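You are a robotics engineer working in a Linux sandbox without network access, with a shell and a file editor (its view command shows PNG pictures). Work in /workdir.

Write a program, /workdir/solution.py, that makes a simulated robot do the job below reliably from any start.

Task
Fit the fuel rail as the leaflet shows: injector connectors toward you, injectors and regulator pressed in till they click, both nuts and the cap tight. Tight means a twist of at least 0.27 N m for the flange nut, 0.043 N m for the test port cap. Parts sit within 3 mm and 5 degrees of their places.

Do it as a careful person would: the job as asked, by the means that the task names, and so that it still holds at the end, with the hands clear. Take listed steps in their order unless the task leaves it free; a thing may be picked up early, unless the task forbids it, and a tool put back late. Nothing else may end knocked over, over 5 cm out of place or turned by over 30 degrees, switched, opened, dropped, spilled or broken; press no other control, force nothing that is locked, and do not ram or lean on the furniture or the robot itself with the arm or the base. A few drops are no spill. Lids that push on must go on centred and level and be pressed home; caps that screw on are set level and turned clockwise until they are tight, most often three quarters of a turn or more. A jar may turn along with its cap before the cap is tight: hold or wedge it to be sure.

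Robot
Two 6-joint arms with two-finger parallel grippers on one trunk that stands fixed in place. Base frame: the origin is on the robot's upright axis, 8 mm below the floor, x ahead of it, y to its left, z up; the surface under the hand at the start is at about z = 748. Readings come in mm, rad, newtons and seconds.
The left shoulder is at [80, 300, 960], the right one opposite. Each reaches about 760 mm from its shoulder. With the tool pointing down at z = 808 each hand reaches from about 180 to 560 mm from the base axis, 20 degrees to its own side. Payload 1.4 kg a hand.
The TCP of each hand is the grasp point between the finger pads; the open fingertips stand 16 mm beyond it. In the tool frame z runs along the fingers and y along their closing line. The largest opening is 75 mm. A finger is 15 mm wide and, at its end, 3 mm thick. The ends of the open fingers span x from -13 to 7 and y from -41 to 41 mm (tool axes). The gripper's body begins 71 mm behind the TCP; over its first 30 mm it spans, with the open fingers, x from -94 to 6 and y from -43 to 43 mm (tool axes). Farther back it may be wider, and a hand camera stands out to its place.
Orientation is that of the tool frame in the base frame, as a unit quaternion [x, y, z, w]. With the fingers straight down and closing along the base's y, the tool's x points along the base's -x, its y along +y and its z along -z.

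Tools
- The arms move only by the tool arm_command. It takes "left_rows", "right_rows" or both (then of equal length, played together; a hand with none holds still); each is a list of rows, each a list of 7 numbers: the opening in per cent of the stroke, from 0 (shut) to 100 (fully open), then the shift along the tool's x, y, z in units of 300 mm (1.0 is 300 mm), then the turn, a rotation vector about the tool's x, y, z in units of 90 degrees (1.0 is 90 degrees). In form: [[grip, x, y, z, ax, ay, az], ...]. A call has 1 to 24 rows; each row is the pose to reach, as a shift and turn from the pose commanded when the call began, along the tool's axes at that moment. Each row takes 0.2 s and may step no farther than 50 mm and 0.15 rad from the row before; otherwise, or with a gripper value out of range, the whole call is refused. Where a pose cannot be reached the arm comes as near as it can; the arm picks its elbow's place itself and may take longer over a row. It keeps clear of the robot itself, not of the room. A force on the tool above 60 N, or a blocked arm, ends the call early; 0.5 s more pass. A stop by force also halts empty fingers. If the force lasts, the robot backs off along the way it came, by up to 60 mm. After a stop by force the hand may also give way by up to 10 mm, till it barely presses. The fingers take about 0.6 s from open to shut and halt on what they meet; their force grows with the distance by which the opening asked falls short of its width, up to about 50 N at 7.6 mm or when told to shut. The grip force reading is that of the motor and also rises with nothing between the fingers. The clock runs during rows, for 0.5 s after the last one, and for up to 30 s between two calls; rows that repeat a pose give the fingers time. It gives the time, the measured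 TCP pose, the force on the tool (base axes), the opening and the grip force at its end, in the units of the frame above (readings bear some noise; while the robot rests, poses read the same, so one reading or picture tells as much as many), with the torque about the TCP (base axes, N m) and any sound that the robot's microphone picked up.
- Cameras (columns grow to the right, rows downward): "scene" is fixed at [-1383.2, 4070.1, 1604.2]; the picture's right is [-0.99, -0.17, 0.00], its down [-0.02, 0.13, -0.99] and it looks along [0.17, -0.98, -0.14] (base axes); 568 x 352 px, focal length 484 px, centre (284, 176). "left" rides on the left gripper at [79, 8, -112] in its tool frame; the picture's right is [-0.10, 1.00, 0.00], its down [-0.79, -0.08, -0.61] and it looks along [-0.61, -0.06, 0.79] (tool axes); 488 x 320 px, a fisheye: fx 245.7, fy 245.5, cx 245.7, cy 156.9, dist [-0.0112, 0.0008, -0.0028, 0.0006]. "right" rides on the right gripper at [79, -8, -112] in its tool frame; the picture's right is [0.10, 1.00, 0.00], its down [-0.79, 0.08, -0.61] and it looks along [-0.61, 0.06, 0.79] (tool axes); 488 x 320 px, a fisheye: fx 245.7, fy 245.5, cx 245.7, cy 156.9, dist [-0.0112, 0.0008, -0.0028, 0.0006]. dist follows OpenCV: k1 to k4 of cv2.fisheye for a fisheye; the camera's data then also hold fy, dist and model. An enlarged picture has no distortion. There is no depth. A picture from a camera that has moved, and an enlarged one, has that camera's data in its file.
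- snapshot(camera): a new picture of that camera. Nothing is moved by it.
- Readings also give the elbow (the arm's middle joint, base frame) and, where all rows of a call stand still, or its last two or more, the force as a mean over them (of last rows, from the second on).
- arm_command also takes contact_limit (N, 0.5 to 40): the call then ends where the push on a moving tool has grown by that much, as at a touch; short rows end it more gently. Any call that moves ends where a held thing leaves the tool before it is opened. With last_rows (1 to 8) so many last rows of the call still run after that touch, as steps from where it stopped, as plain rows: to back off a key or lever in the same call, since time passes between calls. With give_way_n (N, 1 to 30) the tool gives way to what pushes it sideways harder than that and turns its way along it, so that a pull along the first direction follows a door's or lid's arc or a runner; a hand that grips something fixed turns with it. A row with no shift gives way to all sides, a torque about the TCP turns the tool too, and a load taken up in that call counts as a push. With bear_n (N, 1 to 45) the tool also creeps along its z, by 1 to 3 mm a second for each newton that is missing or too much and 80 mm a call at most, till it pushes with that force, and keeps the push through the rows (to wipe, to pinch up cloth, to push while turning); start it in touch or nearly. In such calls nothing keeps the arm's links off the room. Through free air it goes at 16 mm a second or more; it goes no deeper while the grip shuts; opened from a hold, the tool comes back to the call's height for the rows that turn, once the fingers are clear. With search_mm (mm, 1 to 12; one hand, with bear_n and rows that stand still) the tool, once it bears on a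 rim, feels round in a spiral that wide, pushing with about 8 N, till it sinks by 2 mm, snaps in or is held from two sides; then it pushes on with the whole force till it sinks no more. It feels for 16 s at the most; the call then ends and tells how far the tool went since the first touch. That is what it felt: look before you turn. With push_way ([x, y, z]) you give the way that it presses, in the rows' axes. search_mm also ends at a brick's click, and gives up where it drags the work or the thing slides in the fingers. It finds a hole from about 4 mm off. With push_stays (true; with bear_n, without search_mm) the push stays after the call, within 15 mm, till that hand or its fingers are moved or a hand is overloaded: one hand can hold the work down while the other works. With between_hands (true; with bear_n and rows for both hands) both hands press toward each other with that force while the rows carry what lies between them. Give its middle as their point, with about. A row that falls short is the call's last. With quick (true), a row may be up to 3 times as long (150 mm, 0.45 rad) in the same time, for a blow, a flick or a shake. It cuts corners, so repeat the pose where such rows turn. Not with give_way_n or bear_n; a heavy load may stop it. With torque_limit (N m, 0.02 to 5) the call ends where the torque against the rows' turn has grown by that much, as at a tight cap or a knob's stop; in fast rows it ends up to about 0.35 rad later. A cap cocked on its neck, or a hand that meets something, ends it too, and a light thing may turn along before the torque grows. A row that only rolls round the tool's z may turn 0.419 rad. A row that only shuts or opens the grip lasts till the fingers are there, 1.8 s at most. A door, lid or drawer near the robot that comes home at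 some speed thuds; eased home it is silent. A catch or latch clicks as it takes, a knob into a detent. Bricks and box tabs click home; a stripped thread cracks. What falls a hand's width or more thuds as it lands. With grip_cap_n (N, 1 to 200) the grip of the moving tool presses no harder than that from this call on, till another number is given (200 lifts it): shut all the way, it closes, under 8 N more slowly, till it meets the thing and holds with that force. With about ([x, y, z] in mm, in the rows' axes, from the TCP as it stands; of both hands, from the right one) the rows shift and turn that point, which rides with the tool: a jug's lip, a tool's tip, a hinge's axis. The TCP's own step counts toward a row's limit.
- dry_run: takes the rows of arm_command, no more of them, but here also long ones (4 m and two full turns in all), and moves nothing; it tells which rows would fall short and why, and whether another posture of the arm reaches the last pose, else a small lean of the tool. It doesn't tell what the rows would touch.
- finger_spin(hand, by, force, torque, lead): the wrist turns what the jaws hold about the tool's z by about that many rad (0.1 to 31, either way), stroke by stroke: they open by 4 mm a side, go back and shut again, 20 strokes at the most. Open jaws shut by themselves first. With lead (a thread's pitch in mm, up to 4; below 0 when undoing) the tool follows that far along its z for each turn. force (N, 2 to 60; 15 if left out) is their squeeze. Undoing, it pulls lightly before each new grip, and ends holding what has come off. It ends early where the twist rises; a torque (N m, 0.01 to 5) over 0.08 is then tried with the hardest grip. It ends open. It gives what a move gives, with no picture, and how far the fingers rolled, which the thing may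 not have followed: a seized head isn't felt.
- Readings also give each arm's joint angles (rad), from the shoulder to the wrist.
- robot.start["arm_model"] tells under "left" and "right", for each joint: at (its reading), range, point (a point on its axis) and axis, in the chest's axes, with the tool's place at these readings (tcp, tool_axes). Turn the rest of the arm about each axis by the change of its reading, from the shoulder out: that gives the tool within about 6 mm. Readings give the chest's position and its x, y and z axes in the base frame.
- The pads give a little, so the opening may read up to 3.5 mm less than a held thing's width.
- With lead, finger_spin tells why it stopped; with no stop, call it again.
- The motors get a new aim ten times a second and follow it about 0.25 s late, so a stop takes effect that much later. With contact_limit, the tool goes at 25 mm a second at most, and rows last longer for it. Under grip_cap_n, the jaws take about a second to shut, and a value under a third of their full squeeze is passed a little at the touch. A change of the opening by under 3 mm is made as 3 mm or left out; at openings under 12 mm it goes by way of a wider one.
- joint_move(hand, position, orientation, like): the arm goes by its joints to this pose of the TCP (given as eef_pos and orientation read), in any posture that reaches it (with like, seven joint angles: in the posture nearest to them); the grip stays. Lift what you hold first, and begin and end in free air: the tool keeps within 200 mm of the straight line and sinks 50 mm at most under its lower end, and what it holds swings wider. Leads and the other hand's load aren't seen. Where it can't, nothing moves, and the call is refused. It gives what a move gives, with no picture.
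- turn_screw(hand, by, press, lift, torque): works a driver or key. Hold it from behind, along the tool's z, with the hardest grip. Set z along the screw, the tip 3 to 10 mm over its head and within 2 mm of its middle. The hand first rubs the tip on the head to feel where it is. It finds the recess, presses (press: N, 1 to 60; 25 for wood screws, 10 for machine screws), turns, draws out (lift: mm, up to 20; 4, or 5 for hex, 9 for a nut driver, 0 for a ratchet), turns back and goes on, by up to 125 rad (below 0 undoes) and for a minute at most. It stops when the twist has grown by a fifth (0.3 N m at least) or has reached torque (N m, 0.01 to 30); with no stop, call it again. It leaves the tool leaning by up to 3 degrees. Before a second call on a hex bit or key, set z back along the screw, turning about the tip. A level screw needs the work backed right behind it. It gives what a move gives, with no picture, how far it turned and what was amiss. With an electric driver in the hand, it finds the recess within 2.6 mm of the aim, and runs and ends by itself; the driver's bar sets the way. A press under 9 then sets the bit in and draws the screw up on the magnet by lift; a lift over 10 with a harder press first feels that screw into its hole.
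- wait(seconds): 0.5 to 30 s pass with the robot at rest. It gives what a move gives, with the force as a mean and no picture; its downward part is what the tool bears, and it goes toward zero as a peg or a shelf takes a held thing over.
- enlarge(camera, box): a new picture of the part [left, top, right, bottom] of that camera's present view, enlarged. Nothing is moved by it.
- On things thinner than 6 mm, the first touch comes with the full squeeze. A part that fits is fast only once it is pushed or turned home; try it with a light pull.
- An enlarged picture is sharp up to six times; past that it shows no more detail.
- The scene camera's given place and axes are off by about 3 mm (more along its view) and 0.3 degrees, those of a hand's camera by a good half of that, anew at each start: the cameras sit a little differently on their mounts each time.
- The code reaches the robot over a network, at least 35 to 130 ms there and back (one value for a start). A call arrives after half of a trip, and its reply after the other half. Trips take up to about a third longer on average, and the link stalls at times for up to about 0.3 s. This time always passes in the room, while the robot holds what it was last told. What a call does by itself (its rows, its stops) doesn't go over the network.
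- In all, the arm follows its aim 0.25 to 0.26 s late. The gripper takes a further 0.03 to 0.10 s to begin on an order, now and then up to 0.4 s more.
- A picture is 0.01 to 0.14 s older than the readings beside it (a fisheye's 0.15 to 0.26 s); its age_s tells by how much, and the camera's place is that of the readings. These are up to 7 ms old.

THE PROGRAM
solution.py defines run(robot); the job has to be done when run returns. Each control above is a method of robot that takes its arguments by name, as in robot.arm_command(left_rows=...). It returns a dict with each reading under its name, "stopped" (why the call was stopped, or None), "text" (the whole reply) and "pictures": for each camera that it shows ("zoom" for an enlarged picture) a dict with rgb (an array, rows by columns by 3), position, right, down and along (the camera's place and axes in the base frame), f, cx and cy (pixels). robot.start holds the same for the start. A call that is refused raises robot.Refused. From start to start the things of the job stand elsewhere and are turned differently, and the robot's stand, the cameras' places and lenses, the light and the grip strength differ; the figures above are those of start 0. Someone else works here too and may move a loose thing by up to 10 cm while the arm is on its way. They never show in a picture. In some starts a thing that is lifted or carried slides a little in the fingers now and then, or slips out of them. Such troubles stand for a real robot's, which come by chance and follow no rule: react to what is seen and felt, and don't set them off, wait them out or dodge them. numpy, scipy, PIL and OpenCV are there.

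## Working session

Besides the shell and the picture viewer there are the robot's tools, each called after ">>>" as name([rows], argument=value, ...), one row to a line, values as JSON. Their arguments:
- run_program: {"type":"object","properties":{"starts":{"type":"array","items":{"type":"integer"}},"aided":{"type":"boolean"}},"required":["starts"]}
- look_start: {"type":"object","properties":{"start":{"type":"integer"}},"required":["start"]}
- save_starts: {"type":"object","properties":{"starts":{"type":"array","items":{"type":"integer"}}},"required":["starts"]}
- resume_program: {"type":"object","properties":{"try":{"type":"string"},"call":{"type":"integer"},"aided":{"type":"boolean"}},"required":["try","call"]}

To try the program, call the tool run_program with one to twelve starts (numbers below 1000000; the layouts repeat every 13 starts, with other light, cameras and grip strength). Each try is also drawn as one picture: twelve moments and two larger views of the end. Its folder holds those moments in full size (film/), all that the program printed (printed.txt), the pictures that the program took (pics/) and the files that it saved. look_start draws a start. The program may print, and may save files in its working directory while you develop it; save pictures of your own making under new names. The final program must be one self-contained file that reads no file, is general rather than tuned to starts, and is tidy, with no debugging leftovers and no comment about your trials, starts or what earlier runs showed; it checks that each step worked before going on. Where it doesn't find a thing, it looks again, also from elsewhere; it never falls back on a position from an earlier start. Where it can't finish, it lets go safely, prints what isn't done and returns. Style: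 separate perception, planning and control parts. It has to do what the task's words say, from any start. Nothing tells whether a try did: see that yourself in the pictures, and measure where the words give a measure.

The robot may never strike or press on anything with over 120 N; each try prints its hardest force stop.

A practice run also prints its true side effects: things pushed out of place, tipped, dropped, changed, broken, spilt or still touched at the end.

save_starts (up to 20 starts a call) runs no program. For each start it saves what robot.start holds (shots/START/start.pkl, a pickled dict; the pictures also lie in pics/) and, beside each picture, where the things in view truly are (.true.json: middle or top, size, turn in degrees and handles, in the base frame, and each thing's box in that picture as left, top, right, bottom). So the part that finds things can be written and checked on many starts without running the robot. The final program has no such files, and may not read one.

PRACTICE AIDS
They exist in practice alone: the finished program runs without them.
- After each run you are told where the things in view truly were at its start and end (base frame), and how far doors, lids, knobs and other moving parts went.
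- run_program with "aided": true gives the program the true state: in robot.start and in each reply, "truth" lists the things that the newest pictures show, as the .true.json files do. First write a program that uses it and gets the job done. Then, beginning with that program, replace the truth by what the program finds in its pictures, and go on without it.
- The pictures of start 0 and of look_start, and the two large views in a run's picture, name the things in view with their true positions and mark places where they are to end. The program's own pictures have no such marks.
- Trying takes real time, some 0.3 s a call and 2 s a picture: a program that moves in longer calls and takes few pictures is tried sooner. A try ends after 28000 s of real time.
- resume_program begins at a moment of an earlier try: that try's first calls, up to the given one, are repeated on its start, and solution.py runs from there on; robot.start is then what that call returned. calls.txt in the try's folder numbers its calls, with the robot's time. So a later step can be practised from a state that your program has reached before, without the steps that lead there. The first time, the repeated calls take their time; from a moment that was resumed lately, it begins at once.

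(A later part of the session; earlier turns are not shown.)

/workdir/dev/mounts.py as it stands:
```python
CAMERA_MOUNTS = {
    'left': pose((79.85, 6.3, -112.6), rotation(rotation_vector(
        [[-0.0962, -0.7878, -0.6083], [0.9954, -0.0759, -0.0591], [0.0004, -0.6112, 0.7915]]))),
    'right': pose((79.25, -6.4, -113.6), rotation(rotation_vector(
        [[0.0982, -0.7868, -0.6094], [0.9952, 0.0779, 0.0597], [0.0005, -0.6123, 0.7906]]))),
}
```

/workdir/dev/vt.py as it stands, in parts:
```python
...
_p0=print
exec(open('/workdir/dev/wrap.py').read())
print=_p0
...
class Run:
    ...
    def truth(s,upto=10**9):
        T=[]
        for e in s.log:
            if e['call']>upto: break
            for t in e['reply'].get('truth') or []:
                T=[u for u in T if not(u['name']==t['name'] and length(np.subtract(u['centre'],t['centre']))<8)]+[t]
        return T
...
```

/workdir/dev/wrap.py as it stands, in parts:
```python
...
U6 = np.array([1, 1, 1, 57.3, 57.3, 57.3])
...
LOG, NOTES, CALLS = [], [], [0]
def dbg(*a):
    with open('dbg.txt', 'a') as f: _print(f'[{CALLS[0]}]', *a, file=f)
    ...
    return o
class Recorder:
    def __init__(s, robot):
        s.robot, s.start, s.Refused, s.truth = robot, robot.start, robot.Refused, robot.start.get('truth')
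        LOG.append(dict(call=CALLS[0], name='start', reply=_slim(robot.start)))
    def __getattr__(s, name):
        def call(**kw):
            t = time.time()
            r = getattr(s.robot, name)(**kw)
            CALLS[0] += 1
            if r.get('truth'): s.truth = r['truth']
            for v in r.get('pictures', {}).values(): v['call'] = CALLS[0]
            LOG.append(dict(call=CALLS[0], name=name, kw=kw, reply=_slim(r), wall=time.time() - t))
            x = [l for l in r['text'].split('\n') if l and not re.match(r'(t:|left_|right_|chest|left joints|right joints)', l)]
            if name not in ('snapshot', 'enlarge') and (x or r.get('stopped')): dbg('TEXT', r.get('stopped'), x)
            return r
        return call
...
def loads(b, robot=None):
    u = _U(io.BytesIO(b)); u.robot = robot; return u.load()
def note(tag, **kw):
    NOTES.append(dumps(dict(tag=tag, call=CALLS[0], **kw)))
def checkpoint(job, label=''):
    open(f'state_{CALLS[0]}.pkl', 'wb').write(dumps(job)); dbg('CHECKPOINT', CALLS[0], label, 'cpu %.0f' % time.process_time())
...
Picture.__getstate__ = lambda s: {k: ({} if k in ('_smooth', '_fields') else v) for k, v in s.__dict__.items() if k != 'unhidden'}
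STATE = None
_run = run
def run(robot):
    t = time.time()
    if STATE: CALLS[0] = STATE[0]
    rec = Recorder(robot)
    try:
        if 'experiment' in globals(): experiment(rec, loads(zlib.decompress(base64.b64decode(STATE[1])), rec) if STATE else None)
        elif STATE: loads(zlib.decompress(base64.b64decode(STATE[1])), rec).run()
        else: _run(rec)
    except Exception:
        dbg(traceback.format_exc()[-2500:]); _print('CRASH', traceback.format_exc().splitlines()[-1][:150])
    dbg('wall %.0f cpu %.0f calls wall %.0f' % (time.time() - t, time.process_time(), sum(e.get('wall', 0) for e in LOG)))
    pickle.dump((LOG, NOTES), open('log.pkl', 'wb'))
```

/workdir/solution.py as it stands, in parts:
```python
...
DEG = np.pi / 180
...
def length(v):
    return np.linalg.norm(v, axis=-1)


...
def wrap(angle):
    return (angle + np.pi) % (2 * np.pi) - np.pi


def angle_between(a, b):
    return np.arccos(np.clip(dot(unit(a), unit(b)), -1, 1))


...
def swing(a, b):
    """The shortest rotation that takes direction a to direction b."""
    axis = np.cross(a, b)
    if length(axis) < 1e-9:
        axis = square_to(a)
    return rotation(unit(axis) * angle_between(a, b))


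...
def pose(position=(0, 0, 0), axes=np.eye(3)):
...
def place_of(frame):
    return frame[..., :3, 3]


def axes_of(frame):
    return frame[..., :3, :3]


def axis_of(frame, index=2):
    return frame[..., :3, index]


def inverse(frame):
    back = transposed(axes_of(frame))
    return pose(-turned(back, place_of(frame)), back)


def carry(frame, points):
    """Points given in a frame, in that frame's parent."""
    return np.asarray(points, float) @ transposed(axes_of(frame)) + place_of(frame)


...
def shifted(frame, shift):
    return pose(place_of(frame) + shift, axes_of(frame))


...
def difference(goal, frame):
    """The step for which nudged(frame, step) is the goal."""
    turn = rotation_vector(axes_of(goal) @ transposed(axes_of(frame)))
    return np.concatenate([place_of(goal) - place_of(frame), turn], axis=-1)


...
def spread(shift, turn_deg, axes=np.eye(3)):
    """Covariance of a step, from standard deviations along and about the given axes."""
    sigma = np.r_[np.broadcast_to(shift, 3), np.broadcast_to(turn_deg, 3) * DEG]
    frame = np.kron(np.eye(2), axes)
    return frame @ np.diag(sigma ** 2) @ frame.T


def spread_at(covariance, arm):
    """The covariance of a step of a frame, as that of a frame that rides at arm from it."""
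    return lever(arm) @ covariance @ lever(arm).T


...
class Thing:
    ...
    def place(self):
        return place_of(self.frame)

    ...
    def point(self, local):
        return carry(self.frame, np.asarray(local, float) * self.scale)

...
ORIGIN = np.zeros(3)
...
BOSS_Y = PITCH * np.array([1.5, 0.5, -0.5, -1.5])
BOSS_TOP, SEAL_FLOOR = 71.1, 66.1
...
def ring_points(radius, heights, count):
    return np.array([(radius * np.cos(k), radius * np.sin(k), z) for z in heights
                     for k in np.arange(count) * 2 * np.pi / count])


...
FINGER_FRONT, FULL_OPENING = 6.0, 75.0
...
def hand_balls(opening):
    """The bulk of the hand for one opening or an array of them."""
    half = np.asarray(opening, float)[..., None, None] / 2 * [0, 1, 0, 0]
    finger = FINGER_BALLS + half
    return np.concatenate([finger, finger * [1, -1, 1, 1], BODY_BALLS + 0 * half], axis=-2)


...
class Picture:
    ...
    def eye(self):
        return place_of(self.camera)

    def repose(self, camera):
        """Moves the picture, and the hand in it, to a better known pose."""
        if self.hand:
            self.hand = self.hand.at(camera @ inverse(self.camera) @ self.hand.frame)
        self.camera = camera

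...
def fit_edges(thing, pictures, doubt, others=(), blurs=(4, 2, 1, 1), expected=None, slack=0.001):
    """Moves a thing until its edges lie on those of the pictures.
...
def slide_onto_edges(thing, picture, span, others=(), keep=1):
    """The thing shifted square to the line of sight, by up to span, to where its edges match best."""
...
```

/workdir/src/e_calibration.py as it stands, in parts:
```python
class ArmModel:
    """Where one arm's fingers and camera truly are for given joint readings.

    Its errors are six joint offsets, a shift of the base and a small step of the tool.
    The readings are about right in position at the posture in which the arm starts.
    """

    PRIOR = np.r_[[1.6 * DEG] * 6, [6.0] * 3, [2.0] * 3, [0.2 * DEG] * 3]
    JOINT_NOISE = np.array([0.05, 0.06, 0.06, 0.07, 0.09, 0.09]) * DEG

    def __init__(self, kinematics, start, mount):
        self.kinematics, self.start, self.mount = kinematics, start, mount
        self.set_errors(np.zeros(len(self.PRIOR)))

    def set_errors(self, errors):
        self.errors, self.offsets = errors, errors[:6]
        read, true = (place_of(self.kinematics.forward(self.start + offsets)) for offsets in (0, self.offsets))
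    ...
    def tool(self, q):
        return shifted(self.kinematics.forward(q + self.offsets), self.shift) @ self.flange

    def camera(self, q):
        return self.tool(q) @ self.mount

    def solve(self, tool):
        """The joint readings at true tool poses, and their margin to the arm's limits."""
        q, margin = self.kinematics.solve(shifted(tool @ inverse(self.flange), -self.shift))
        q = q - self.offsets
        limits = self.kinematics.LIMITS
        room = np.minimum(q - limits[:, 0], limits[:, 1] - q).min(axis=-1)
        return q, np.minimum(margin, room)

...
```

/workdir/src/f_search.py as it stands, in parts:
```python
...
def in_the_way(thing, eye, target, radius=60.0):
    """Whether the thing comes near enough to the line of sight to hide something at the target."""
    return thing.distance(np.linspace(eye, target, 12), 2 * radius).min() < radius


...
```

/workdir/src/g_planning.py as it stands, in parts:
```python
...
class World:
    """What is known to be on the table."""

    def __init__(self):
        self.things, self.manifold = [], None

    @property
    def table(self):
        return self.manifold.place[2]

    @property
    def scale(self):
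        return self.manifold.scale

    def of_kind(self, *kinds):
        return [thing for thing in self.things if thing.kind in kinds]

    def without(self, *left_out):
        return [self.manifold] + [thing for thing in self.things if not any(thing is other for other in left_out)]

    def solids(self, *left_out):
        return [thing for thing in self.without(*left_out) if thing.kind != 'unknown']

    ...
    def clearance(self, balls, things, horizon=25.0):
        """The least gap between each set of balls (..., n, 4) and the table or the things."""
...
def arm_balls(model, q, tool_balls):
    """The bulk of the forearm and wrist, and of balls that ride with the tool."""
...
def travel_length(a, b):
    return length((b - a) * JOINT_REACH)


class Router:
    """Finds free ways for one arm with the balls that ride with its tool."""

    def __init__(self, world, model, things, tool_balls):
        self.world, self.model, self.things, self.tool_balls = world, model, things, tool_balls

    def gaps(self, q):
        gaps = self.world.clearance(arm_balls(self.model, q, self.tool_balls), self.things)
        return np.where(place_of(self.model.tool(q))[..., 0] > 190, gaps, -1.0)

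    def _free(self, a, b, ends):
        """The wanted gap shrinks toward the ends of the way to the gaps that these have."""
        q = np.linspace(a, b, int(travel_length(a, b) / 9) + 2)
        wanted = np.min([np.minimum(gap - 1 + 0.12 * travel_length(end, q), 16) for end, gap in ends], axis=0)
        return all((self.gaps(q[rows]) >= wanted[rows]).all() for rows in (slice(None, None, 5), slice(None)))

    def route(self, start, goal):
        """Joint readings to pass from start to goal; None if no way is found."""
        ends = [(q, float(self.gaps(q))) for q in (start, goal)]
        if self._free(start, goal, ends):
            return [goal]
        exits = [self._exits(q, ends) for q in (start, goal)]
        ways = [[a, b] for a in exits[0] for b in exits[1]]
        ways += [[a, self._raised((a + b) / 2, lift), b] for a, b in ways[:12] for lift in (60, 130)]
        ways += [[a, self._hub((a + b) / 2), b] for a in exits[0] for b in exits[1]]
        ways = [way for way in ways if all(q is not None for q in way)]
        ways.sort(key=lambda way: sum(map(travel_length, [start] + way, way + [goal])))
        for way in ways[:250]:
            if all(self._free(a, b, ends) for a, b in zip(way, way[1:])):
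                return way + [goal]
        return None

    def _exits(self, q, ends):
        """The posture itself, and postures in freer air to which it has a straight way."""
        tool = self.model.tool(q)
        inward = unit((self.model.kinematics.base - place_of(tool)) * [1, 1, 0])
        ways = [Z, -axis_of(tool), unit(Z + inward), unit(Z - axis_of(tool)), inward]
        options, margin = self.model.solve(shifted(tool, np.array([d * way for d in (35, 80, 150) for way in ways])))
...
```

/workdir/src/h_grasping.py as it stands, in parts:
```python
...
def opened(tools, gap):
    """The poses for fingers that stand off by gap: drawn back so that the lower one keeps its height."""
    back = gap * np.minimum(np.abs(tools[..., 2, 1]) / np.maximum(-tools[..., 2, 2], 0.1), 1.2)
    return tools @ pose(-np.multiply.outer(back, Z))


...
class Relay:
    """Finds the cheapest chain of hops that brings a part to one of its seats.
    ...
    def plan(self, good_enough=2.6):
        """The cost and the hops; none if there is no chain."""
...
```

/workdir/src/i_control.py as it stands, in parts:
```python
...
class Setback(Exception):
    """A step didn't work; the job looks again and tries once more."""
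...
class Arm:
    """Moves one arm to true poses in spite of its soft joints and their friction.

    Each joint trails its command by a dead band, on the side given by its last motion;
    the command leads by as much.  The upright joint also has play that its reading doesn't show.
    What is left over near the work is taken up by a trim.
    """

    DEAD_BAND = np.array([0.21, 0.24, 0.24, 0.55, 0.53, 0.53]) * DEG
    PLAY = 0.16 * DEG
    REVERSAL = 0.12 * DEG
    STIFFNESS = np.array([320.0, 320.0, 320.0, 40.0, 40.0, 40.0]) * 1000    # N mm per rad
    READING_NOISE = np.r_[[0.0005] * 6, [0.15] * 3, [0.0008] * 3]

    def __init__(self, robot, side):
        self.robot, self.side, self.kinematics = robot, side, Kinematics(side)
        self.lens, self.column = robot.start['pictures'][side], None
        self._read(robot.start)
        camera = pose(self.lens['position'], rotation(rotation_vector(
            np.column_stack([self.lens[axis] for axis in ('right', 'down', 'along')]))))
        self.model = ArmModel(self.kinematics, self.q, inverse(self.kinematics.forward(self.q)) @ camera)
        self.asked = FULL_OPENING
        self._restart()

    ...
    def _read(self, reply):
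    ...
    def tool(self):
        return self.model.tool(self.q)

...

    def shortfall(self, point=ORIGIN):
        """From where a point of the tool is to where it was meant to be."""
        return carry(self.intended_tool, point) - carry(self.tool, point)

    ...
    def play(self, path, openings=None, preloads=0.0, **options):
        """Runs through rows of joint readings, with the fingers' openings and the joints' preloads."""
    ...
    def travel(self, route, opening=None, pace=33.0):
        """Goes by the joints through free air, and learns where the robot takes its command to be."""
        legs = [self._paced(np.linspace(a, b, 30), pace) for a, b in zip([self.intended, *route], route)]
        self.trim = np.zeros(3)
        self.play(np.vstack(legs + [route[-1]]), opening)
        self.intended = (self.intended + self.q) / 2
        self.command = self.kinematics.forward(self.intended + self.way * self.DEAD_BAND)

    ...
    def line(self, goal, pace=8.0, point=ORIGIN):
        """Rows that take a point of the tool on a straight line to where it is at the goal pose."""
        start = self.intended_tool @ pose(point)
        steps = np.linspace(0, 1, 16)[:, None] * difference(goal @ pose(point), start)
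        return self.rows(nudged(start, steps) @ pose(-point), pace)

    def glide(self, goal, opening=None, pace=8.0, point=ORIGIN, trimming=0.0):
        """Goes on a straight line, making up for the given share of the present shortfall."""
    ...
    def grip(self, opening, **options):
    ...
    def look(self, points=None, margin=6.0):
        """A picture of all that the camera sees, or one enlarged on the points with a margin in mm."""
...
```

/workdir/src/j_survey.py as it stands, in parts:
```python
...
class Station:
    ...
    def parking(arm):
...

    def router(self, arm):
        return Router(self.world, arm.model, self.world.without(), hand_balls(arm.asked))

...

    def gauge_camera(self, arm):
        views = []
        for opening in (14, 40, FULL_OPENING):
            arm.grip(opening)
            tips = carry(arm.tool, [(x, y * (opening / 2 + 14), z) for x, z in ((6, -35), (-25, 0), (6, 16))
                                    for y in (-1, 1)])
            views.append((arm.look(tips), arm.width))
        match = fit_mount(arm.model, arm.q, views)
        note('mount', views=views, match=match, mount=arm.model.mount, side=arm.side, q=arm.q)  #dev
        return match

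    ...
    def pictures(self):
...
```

View /workdir/pics/o1.png

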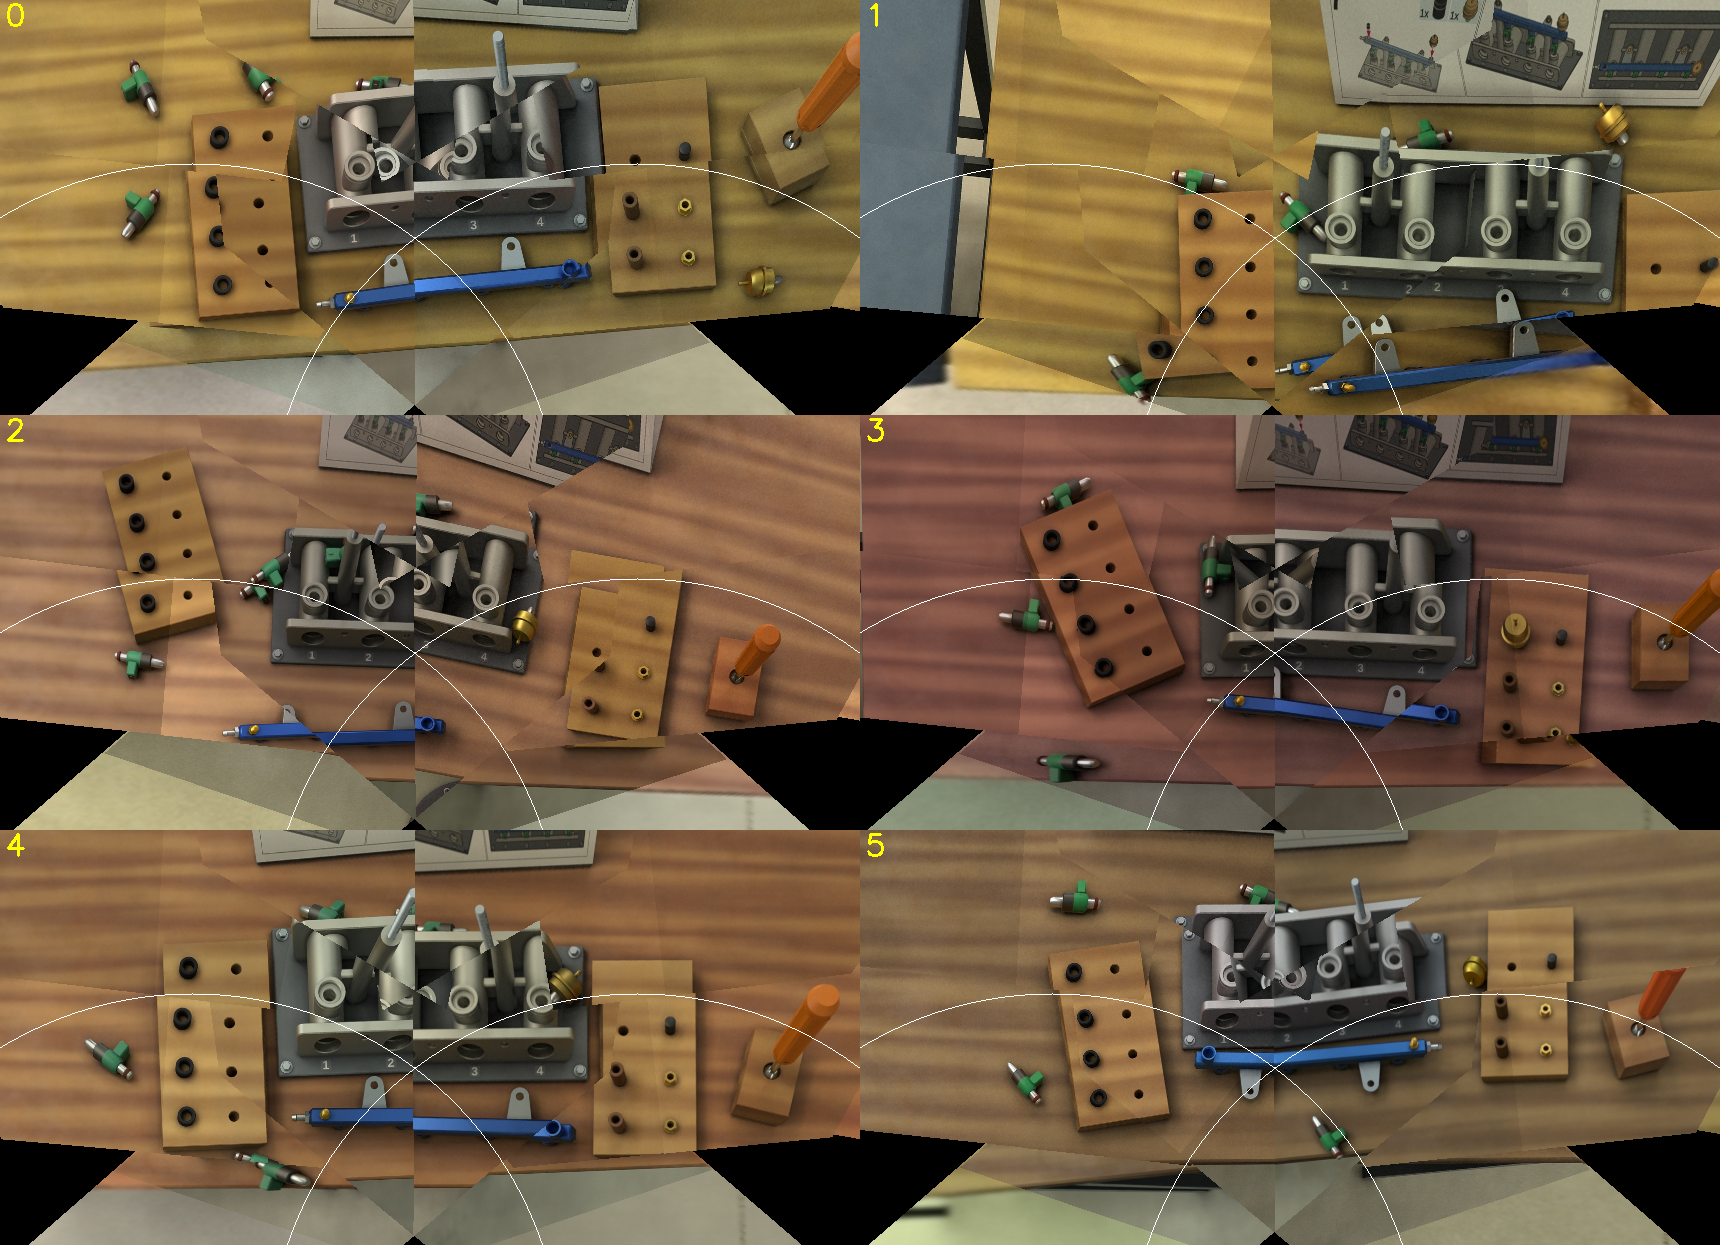

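```bash
cd /workdir && cat > /tmp/t.py <<'E'
exec(open('/workdir/dev/vt.py').read())
R=Run('025_start22/')
for t in R.truth(): print(t)
e=[e for e in R.log if e['name']=='arm_command'][-1]; print(e['reply']['text']); print(e['reply'].keys())
E
python3 /tmp/t.py; sed -n 150,180p src/b_shape.py; grep -h CHECK runs/025*/dbg.txt | grep surveyed
```

```text
{'name': 'injector seal', 'centre': [389.0, 375.0, 765.0], 'size': [21.0, 21.0, 9.0], 'yaw': -104.0, 'tilt': 0, 'foot_top_z': [760.0, 770.0]}
{'name': 'injector seal', 'centre': [444.0, 362.0, 765.0], 'size': [21.0, 21.0, 9.0], 'yaw': -104.0, 'tilt': 0, 'foot_top_z': [760.0, 770.0]}
{'name': 'injector seal', 'centre': [498.0, 348.0, 765.0], 'size': [21.0, 21.0, 9.0], 'yaw': -104.0, 'tilt': 0, 'foot_top_z': [760.0, 770.0]}
{'name': 'green injector', 'centre': [481.0, 238.0, 745.0], 'size': [20.0, 35.0, 69.0], 'yaw': 83.0, 'tilt': 84, 'foot_top_z': [730.0, 761.0]}
{'name': 'green injector', 'centre': [606.0, 213.0, 744.0], 'size': [20.0, 35.0, 69.0], 'yaw': -24.0, 'tilt': 90, 'foot_top_z': [734.0, 755.0]}
{'name': 'copper paste tub', 'centre': [858.0, 572.0, 785.0], 'size': [96.0, 96.0, 99.0], 'yaw': -77.0, 'tilt': 0, 'foot_top_z': [735.0, 834.0]}
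{'name': 'small parts block', 'centre': [373.0, 1119.0, 751.0], 'size': [206.0, 147.0, 33.0], 'yaw': -85.0, 'tilt': 0, 'foot_top_z': [735.0, 768.0]}
{'name': 'leaflet', 'centre': [788.0, 22.0, 870.0], 'size': [428.0, 196.0, 270.0], 'yaw': -81.0, 'tilt': 0, 'foot_top_z': [735.0, 1005.0]}
{'name': 'injector seal', 'centre': [334.0, 389.0, 765.0], 'size': [21.0, 21.0, 9.0], 'yaw': -104.0, 'tilt': 0, 'foot_top_z': [760.0, 770.0]}
{'name': 'fuel rail', 'centre': [358.0, 47.0, 757.0], 'size': [337.0, 61.0, 43.0], 'yaw': -83.0, 'tilt': 0, 'foot_top_z': [735.0, 778.0]}
{'name': 'rail spacer', 'centre': [445.0, -245.0, 766.0], 'size': [17.0, 17.0, 24.0], 'yaw': -84.0, 'tilt': 0, 'foot_top_z': [754.0, 778.0]}
{'name': 'rail spacer', 'centre': [501.0, -240.0, 766.0], 'size': [17.0, 17.0, 24.0], 'yaw': -84.0, 'tilt': 0, 'foot_top_z': [754.0, 778.0]}
{'name': 'green injector', 'centre': [291.0, 458.0, 744.0], 'size': [20.0, 35.0, 69.0], 'yaw': -171.0, 'tilt': 90, 'foot_top_z': [734.0, 755.0]}
{'name': 'green injector', 'centre': [353.0, 498.0, 744.0], 'size': [20.0, 35.0, 69.0], 'yaw': 121.0, 'tilt': 90, 'foot_top_z': [734.0, 755.0]}
{'name': 'flange nut', 'centre': [451.0, -305.0, 758.0], 'size': [17.0, 17.0, 8.0], 'yaw': -84.0, 'tilt': 0, 'foot_top_z': [754.0, 762.0]}
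{'name': 'flange nut', 'centre': [507.0, -300.0, 758.0], 'size': [17.0, 17.0, 8.0], 'yaw': -84.0, 'tilt': 0, 'foot_top_z': [754.0, 762.0]}
{'name': 'pressure regulator', 'centre': [569.0, -160.0, 752.0], 'size': [35.0, 35.0, 50.0], 'yaw': -55.0, 'tilt': 75, 'foot_top_z': [725.0, 779.0]}
{'name': 'test port cap', 'centre': [568.0, -293.0, 761.0], 'size': [13.0, 13.0, 15.0], 'yaw': -84.0, 'tilt': 0, 'foot_top_z': [754.0, 769.0]}
{'name': 'nut driver', 'centre': [464.0, -421.0, 804.0], 'size': [27.0, 24.0, 122.0], 'yaw': -109.0, 'tilt': 0, 'foot_top_z': [743.0, 865.0]}
{'name': 'injector block', 'centre': [408.0, 336.0, 748.0], 'size': [122.0, 235.0, 25.0], 'yaw': -104.0, 'tilt': 0, 'foot_top_z': [735.0, 760.0]}
{'name': 'nut driver stand', 'centre': [464.0, -421.0, 751.0], 'size': [60.0, 94.0, 32.0], 'yaw': -109.0, 'tilt': 0, 'foot_top_z': [735.0, 767.0]}
{'name': 'rail parts block', 'centre': [533.0, -267.0, 748.0], 'size': [122.0, 235.0, 26.0], 'yaw': -84.0, 'tilt': 0, 'foot_top_z': [735.0, 761.0]}
t: 372.2
left_eef_pos: [304.9, 420.1, 1040.3]
left_orientation: [-0.222, 0.969, 0.03, 0.106]
left_force: [3.8, 1.4, 2.2]
left_wrist_torque: [0.0, -0.03, -0.05]
left_width: 75.0
left_grip_force: 0.1
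left_joint angles: [-0.45, -0.005, 0.0, 1.574, 1.353, 1.581, 0.0]
left_elbow: [77.1, 308.1, 1224.1]
right_eef_pos: [305.3, -418.4, 1039.8]
right_orientation: [0.224, 0.969, -0.023, 0.101]
right_force: [-2.0, 0.9, -2.2]
right_wrist_torque: [-0.08, -0.03, 0.01]
right_width: 75.0
right_grip_force: 0.0
right_joint angles: [-0.45, 0.002, 0.0, 1.569, 1.363, 1.569, 0.003]
right_elbow: [79.1, -308.9, 1224.0]
left joints allow a turn about the tool's z of: [2.094, -2.094]
chest position: [0.2, -0.1, 960.1]
chest axes: [[1.0, 0.0, 0.0], [0.0, 1.0, 0.0], [0.0, 0.0, 1.0]]
dict_keys(['stopped', 'text', 't', 'left_eef_pos', 'left_orientation', 'left_force', 'left_wrist_torque', 'left_width', 'left_grip_force', 'left_joint angles', 'left_elbow', 'right_eef_pos', 'right_orientation', 'right_force', 'right_wrist_torque', 'right_width', 'right_grip_force', 'right_joint angles', 'right_elbow', "left joints allow a turn about the tool's z of", 'chest position', 'chest axes', 'truth'])
        rows = []
        for low, high in zip(*self.bounds):
            radius = max(np.min(high - low) / 2, 3.0)
            steps = [np.linspace(a + radius, b - radius, int(np.ceil((b - a) / (1.6 * radius))))
                     if b - a > 2.4 * radius else [(a + b) / 2] for a, b in zip(low, high)]
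            rows += [(x, y, z, 1.1 * radius) for x in steps[0] for y in steps[1] for z in steps[2]]
        return np.array(rows)

    def distance(self, points, horizon):
        """Signed distance from points to the bulk; horizon stands for all that is farther."""
        nearest = np.full(len(points), float(horizon))
        rows = np.flatnonzero((np.abs(points - self.middle) < self.size / 2 + horizon).all(axis=1))
        if not len(rows):
            return nearest
        points, gaps = points[rows], nearest[rows]
        near = ((self.bounds[0] < points.max(axis=0) + horizon)
                & (self.bounds[1] > points.min(axis=0) - horizon)).all(axis=1)
        for box in self.boxes[near[:len(self.boxes)]]:
            x, y, z = (np.abs((points - box[:3]) @ box[6:].reshape(3, 3)) - box[3:6]).T
            outside = np.sqrt(np.maximum(x, 0) ** 2 + np.maximum(y, 0) ** 2 + np.maximum(z, 0) ** 2)
            gaps = np.minimum(gaps, outside + np.minimum(np.maximum(np.maximum(x, y), z), 0))
        for rod in self.rods[near[len(self.boxes):]]:
            offset = points - rod[:3]
            along = offset @ rod[3:6]
            out = np.sqrt(np.maximum(np.einsum('ij,ij->i', offset, offset) - along ** 2, 0)) - rod[6]
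            end = np.abs(along) - rod[7]
            outside = np.sqrt(np.maximum(out, 0) ** 2 + np.maximum(end, 0) ** 2)
            gaps = np.minimum(gaps, outside + np.minimum(np.maximum(out, end), 0))
        nearest[rows] = gaps
        return nearest

[272] CHECKPOINT 272 surveyed cpu 68
[321] CHECKPOINT 321 surveyed cpu 97
[155] CHECKPOINT 155 surveyed cpu 56
[393] CHECKPOINT 393 surveyed cpu 111
[136] CHECKPOINT 136 surveyed cpu 47
[134] CHECKPOINT 134 surveyed cpu 45
[132] CHECKPOINT 132 surveyed cpu 47
[132] CHECKPOINT 132 surveyed cpu 47
[377] CHECKPOINT 377 surveyed cpu 100
[148] CHECKPOINT 148 surveyed cpu 52
[141] CHECKPOINT 141 surveyed cpu 49
[126] CHECKPOINT 126 surveyed cpu 45
```

View /workdir/pics/o2.png

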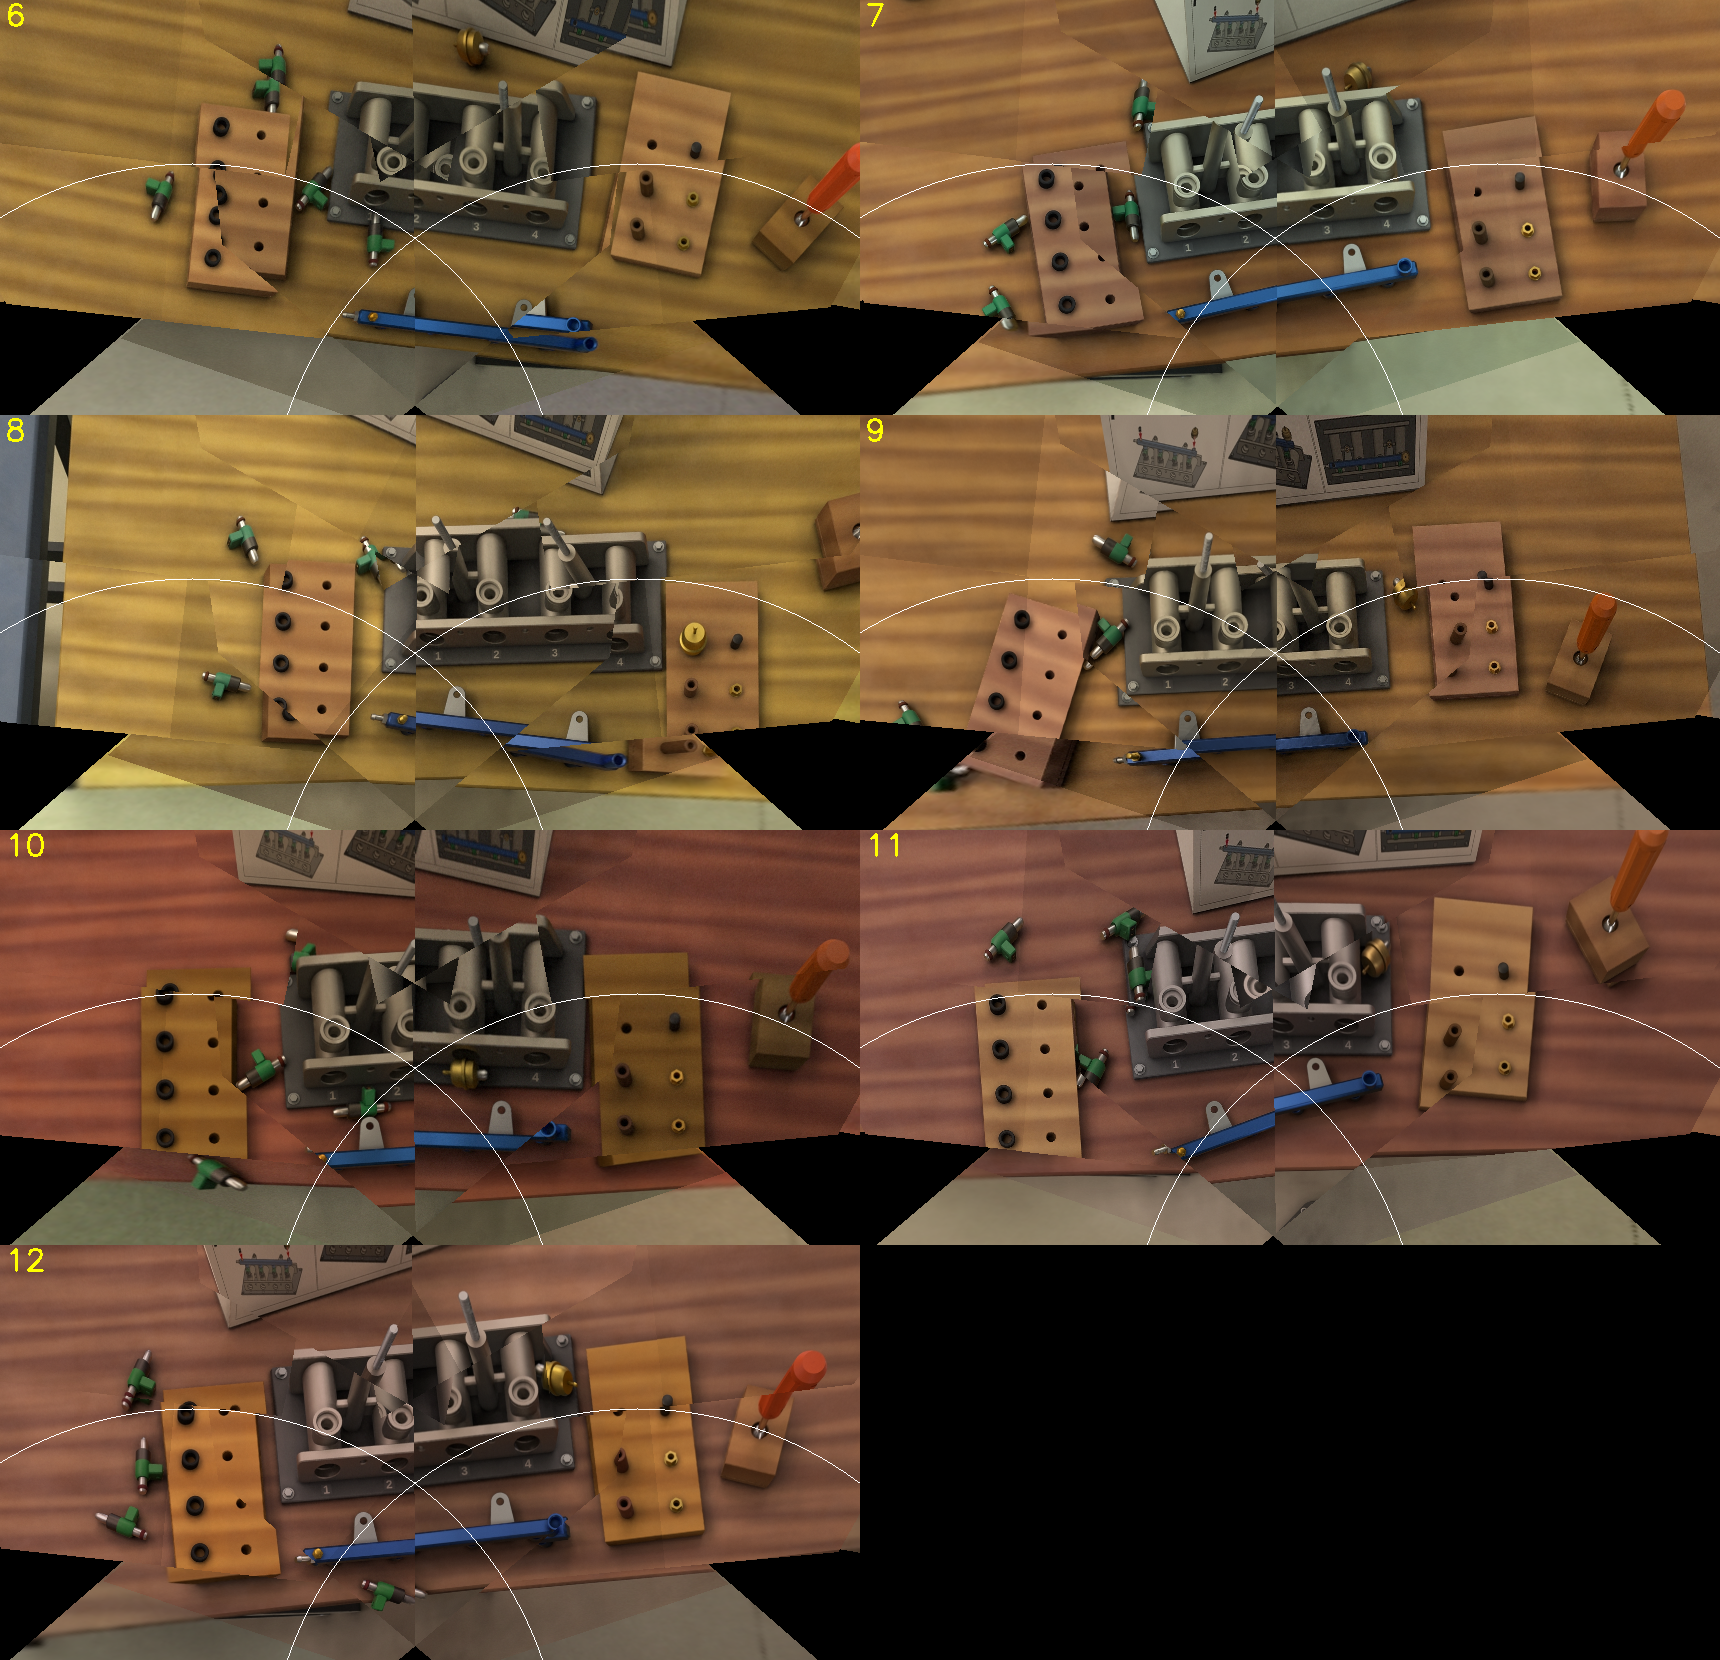

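```bash
cd /workdir && python3 - <<'E'
import re
def sub(f,a,b,n=1):
    s=open(f).read(); assert a in s,(f,a); open(f,'w').write(s.replace(a,b,n))
sub('src/e_calibration.py','''    The readings are about right in position at the posture in which the arm starts.
    """
''','''    The readings are about right in position at the posture in which the arm starts.
    What is left over at the place of work is a local shift, found from close pictures.
    """
    local = ORIGIN  #dev
''')
sub('src/e_calibration.py','''        self.kinematics, self.start, self.mount = kinematics, start, mount
''','''        self.kinematics, self.start, self.mount, self.local = kinematics, start, mount, ORIGIN
''')
sub('src/e_calibration.py','q + self.offsets), self.shift) @','q + self.offsets), self.shift + self.local) @')
sub('src/e_calibration.py','-self.shift))','-self.shift - self.local))')
s=open('src/g_planning.py').read()
a=s.index('class Router:'); b=s.index('        if self._free(start, goal, ends):')
s=s[:a]+'''class Router:
    """Finds free ways for one arm with the balls that ride with its tool."""

    def __init__(self, world, model, things, tool_balls):
        self.world, self.model, self.things, self.tool_balls = world, model, things, tool_balls

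    def gaps(self, q):
        gaps = self.world.clearance(arm_balls(self.model, q, self.tool_balls), self.things)
        return np.where(place_of(self.model.tool(q))[..., 0] > 190, gaps, -1.0)

    @staticmethod
    def _free(a, b, ends):
        """The wanted gap shrinks toward the ends of the way to the gaps that these have."""
        q = np.linspace(a, b, int(travel_length(a, b) / 9) + 2)
        spans = np.array([travel_length(end, q) for end, _, _ in ends])
        wanted = np.minimum(np.min([gap - 1 + 0.12 * span for (_, gap, _), span in zip(ends, spans)], axis=0), 16)
        for stride in (5, 1):
            for (_, _, router), span in zip(ends, spans):
                rows = np.flatnonzero(span <= 3 * spans.min(axis=0))[::stride]
                if len(rows) and (router.gaps(q[rows]) < wanted[rows]).any():
                    return False
        return True

    def route(self, start, goal, arriving):
        """Joint readings to pass from start to goal; None if no way is found.

        arriving is the router for the opening that the fingers take halfway.
        """
        ends = [(q, float(router.gaps(q)), router) for q, router in ((start, self), (goal, arriving))]
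'''+s[b:]
open('src/g_planning.py','w').write(s)
sub('src/i_control.py','''        self.asked = FULL_OPENING
''','''        self.asked, self.load = FULL_OPENING, None
''')
sub('src/i_control.py','''    DEAD_BAND =''','''    load = None  #dev
    DEAD_BAND =''')
sub('src/i_control.py','''        self.trim = np.zeros(3)
        self.play(np.vstack(legs + [route[-1]]), opening)
''','''        rows = np.vstack(legs + [route[-1]])
        arriving = travel_length(rows, route[-1]) < 1.5 * travel_length(rows, self.intended) + 1e-6
        self.trim = np.zeros(3)
        self.play(rows, np.where(arriving, self.asked if opening is None else opening, self.asked))
''')
sub('src/i_control.py','''    def shortfall(self''','''    @property
    def held(self):
        """The part in the hand, where it is now."""
        return self.load.part.at(self.tool @ self.load.frame)

    def shortfall(self''')
s=open('src/j_survey.py').read()
a=s.index('    def router(self'); b=s.index('    def gauge_camera')
s=s[:a]+'''    def router(self, arm, opening=FULL_OPENING):
        if arm.load:
            balls = np.vstack([hand_balls(arm.width), arm.load.part.at(arm.load.frame).balls()])
            return Router(self.world, arm.model, self.world.without(arm.load.part), balls)
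        return Router(self.world, arm.model, self.world.without(), hand_balls(opening))

    def park(self):
        if self.active:
            self.go(self.active, self.parking(self.active))
            self.active = None

    def go(self, arm, q, opening=FULL_OPENING):
        """Takes an arm through free air, and an empty hand to the opening."""
        if arm is not self.active:
            self.park()
        self.active = arm
        route = self.router(arm, arm.asked).route(arm.intended, q, self.router(arm, opening))
        if route is None:
            raise Setback(f'the {arm.side} arm finds no way')
        arm.travel(route, None if arm.load else opening)
        arm.model.local = ORIGIN

'''+s[b:]
open('src/j_survey.py','w').write(s)
open('src/f_search.py','a').write('''

def measure(thing, picture, focus, doubt, others):
    """Fits a thing to a close picture; doubt is the covariance of its pose at the point focus."""
    per_mm = picture.focal[0] / length(focus - picture.eye)
    others = [other for other in others if in_the_way(other, picture.eye, focus, 45)]
    span = 2.5 * np.sqrt(np.diag(doubt)[:3].max())
    doubt = spread_at(doubt, thing.place - focus)
    blurs = np.maximum(per_mm * np.array([1.0, 0.7, 0.45, 0.3, 0.2, 0.15]), 1)
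    fits = [fit_edges(start, [picture], doubt, others, blurs, thing.frame)
            for start in [thing] + slide_onto_edges(thing, picture, span, others, keep=3)]
    return max(fits, key=lambda fit: fit.match * min(1, fit.count / 40))
''')
E
cat > src/k_handling.py <<'E'
SQUEEZE = {'seal': 8, 'injector': 40, 'spacer': 30, 'rail': 200, 'nut': 30, 'cap': 10, 'regulator': 45}


class Load:
    """A part in a hand: its pose in the tool frame, and its width there."""

    def __init__(self, part, frame, width):
        self.part, self.frame, self.width = part, frame, width


class Handler(Station):
    """Takes parts up and sets them down, guided by the hand's own camera."""

    def go_to(self, arm, tool, opening=FULL_OPENING):
        q, margin = arm.model.solve(shifted(tool, arm.model.local))
        if margin < 0.02:
            raise Setback(f'the {arm.side} arm cannot reach there')
        self.go(arm, q, opening)

    def onlookers(self, arm, thing):
        """All that may hide some of a thing from the arm's camera."""
        if arm.load and thing is not arm.load.part:
            return self.world.solids(thing, arm.load.part) + [arm.held]
        return self.world.solids(thing)

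    def register(self, arm, thing, picture, focus, doubt):
        """Corrects where the arm is believed to be, from a known thing in a close picture.

        Returns the thing as it is seen to be turned about the focus.
        """
        fit = measure(thing, picture, focus, doubt, self.onlookers(arm, thing))
        shift = focus - carry(fit.thing.frame @ inverse(thing.frame), focus)
        dbg('  register', thing.kind, 'm %.2f n %d' % (fit.match, fit.count), shift, difference(fit.thing.frame, thing.frame)[3:] / DEG, 'short', arm.shortfall())  #dev
        note('measure', picture=picture, thing=thing, fit=fit.thing, others=self.onlookers(arm, thing), focus=focus, doubt=doubt, match=fit.match)  #dev
        if fit.match < 0.3 or fit.count < 20:
            raise Setback(f'the {thing.kind} is not where it was')
        arm.model.local = arm.model.local + shift
        picture.repose(arm.model.camera(arm.q))
        return thing.at(shifted(fit.thing.frame, shift))

    def check_load(self, arm, picture, doubt):
        """Finds how the part sits in the hand."""
        held, pinch = arm.held, carry(arm.tool, PAD_MIDDLE)
        fit = measure(held, picture, pinch, doubt, self.onlookers(arm, arm.load.part))
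        dbg('  load', held.kind, 'm %.2f n %d' % (fit.match, fit.count), difference(inverse(arm.tool) @ fit.thing.frame, arm.load.frame) * U6, 'w', arm.width)  #dev
        note('measure', picture=picture, thing=held, fit=fit.thing, others=self.onlookers(arm, arm.load.part), focus=pinch, doubt=doubt, match=fit.match)  #dev
        if fit.match < 0.3 or fit.count < 20:
            raise Setback(f'the {held.kind} is not in the hand as it was taken')
        arm.load.frame = inverse(arm.tool) @ fit.thing.frame

    @staticmethod
    def outline(thing):
        """Points that frame a thing for an enlarged picture."""
        balls = thing.balls()
        return (balls[:, None, :3] + balls[:, None, 3:] * np.vstack([np.eye(3), -np.eye(3)])).reshape(-1, 3)

    @staticmethod
    def home_in(arm, goal, point=ORIGIN, tolerance=0.7):
        arm.glide(goal, point=point, trimming=0.5)
        for _ in range(3):
            if length(arm.shortfall(point)) < tolerance:
                break
            arm.glide(goal, point=point, trimming=0.8)

    def take(self, arm, part, grip, width, opening):
        def goal(back):
            return opened(part.frame @ grip, (opening - width) / 2) @ pose(-back * Z)

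        upright = axis_of(part.frame)[2] > 0.99
        turn = (0.3, 0.3, 6 if part.kind in ('nut', 'injector') else 1) if upright else 4
        self.go_to(arm, part.frame @ grip @ pose(-BACK_OFF * Z), opening)
        for back, slack in ((16, 4), (0, 1)):
            pinch = carry(part.frame @ grip, PAD_MIDDLE)
            part.frame = self.register(arm, part, arm.look(self.outline(part), 2 + 2 * slack), pinch, spread(slack, turn)).frame
            self.home_in(arm, goal(back), tolerance=0.9 + back)
        dbg('  at grip', arm.shortfall(), arm.force)  #dev
        rows = arm.line(part.frame @ grip, 3)
        arm.play(rows, np.linspace(opening, width, len(rows) + 1)[1:], grip_cap_n=SQUEEZE[part.kind])
        arm.grip(0)
        dbg('  gripped', arm.width, width, arm.shortfall(), arm.force)  #dev
        if not -5 < arm.width - width < 3:
            raise Setback(f'the {part.kind} is not between the fingers')
        arm.load = Load(part, inverse(arm.tool) @ part.frame, width)
        arm.glide(shifted(arm.intended_tool, 25 * Z), pace=5)
        self.check_load(arm, arm.look(self.outline(arm.held)), spread((1.5, 1, 1.5), 5, axes_of(arm.tool)))

    @staticmethod
    def aim(arm, goal):
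        """The tool pose that has the load at the goal; a round part is turned no more than it must be."""
        if arm.load.part.kind in ROUND:
            held = axes_of(arm.intended_tool @ arm.load.frame)
            goal = pose(place_of(goal), swing(held[:, 2], axis_of(goal)) @ held)
        return goal @ inverse(arm.load.frame)

    def hover(self, arm, goal, host, focus, heights):
        """Brings the load down over its goal, with a look at it and the host before each step."""
        for slack, height in zip((2.5, 0.8, 0.8, 0.8), heights):
            picture = arm.look(np.vstack([self.outline(arm.held), focus + ring_points(18, [-15, 0], 6)]), 4)
            self.check_load(arm, picture, spread((1, 0.3, 1), 2, axes_of(arm.tool)))
            self.register(arm, host, picture, focus, spread(slack, 0.3))
            self.home_in(arm, self.aim(arm, shifted(goal, height * Z)), place_of(arm.load.frame))

    def let_go(self, arm, opening):
        arm.load.part.frame = arm.held.frame
        gap, arm.load = (opening - arm.load.width) / 2, None
        arm.grip(opening)
        arm.glide(arm.intended_tool @ pose(-BACK_OFF * Z))
E
cat > dev/build.py <<'E'
"""build.py [final] [exp=dev/x.py] [state=RUN:CALL,RUN:CALL...]"""
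import sys,glob,re,base64,zlib,pickle
a=dict((x.split('=')+[1])[:2] for x in sys.argv[1:])
parts=[open(f).read().strip('\n') for f in sorted(glob.glob('/workdir/src/[a-z]_*.py'))]
s='\n\n\n'.join(parts)+'\n'
if 'final' in a:
    s=''.join(l for l in s.splitlines(True) if not l.rstrip().endswith('#dev'))
else:
    if '\ndef run(' not in s: s+='def run(robot): pass\n'
    s+=open('/workdir/dev/wrap.py').read()
    if 'exp' in a: s+=''.join(open(f).read() for f in a['exp'].split(','))
    for st in a.get('state','').split(',') if 'state' in a else []:
        r,c=st.split(':'); f=glob.glob(f'/workdir/runs/{r}*/state_{c}.pkl')[0]; b=open(f,'rb').read()
        s+=f'\nSTATES.append(({c},{base64.b64encode(zlib.compress(b))!r}))\n'
compile(s,'solution.py','exec'); open('/workdir/solution.py','w').write(s); print(len(s.splitlines()),'lines')
E
python3 - <<'E'
s=open('/workdir/dev/wrap.py').read()
s=s.replace("STATE = None\n","STATES = []\n")
s=s.replace("    if STATE: CALLS[0] = STATE[0]\n","""    def misfit(st):
        job = loads(zlib.decompress(base64.b64decode(st[1]))); d = 0
        for k, a in job.arms.items():
            if k + '_eef_pos' in robot.start: q = a.q.copy(); a._read(robot.start); d += np.abs(a.q - q).sum()
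            if k in robot.start.get('pictures', {}): d += abs(robot.start['pictures'][k]['cx'] - a.lens['cx']) * ('dist' in robot.start['pictures'][k])
        return d
    STATE = min(STATES, key=misfit) if STATES else None
    if STATE: CALLS[0] = STATE[0]
""")
s=s.replace("class Recorder:","""def truly(robot, name, near):
    T = [t for t in robot.truth or [] if name in t['name'] and 'block' not in t['name'] and 'driver' not in t['name'] and (name != 'injector' or 'seal' not in t['name']) and (name != 'rail' or 'spacer' not in t['name'])]
    if not T: return None
    t = min(T, key=lambda t: length(np.subtract(t['centre'], near)))
    return '%s true-believed %s yaw %s tilt %s z %s' % (name, np.subtract(t['centre'], near), t['yaw'], t['tilt'], t['foot_top_z'])
class Recorder:""")
open('/workdir/dev/wrap.py','w').write(s)
E
cat > dev/x4.py <<'E'

def setup(S):
    S.__class__ = Handler; W = S.world; M = W.manifold
    return W, M, {k: a.model for k, a in S.arms.items()}, lambda *p: pose(M.point(p), axes_of(M.frame))
def experiment(robot, S):
    W, M, models, at = setup(S)
    far = lambda f: -min(length((place_of(f) - m.kinematics.base)[:2]) for m in models.values())
    for seat, part in zip(sorted([at(0, y, SEAL_FLOOR + 1.5) for y in BOSS_Y], key=far), sorted(W.of_kind('seal'), key=lambda p: p.place[0])):
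        cost, hops = Relay(W, models, part, [seat]).plan(); h = hops[0]; arm = S.arms[h.side]
        dbg('SEAL', cost, len(hops), h.side, 'tilt', angle_between(axis_of(h.take_grip), -Z) / DEG)
        S.take(arm, part, h.take_grip, h.width, h.take_opening)
        dbg(truly(robot, 'seal', arm.held.middle))
        S.go_to(arm, shifted(seat @ h.put_grip, 25 * Z))
        S.hover(arm, seat, M, place_of(seat), (10, 6))
        dbg(truly(robot, 'seal', arm.held.middle))
        arm.glide(S.aim(arm, seat), pace=3)
        dbg('  down', arm.shortfall(), arm.force)
        S.let_go(arm, h.put_opening)
        p = arm.look(S.outline(part), 10)
        dbg(truly(robot, 'seal', part.at(shifted(seat, -1.5 * Z)).middle))
        part.frame = shifted(seat, -1.5 * Z)
        S.register(arm, M, p, part.place, spread(1, .3)); S.register(arm, part, p, part.place, spread(1, 3))
    arm.grip(arm.asked); checkpoint(S, 'seals')
E
python3 dev/build.py exp=dev/x4.py state=025_start22:148,025_start24:126,025_start20:132
```

```text
2439 lines
```

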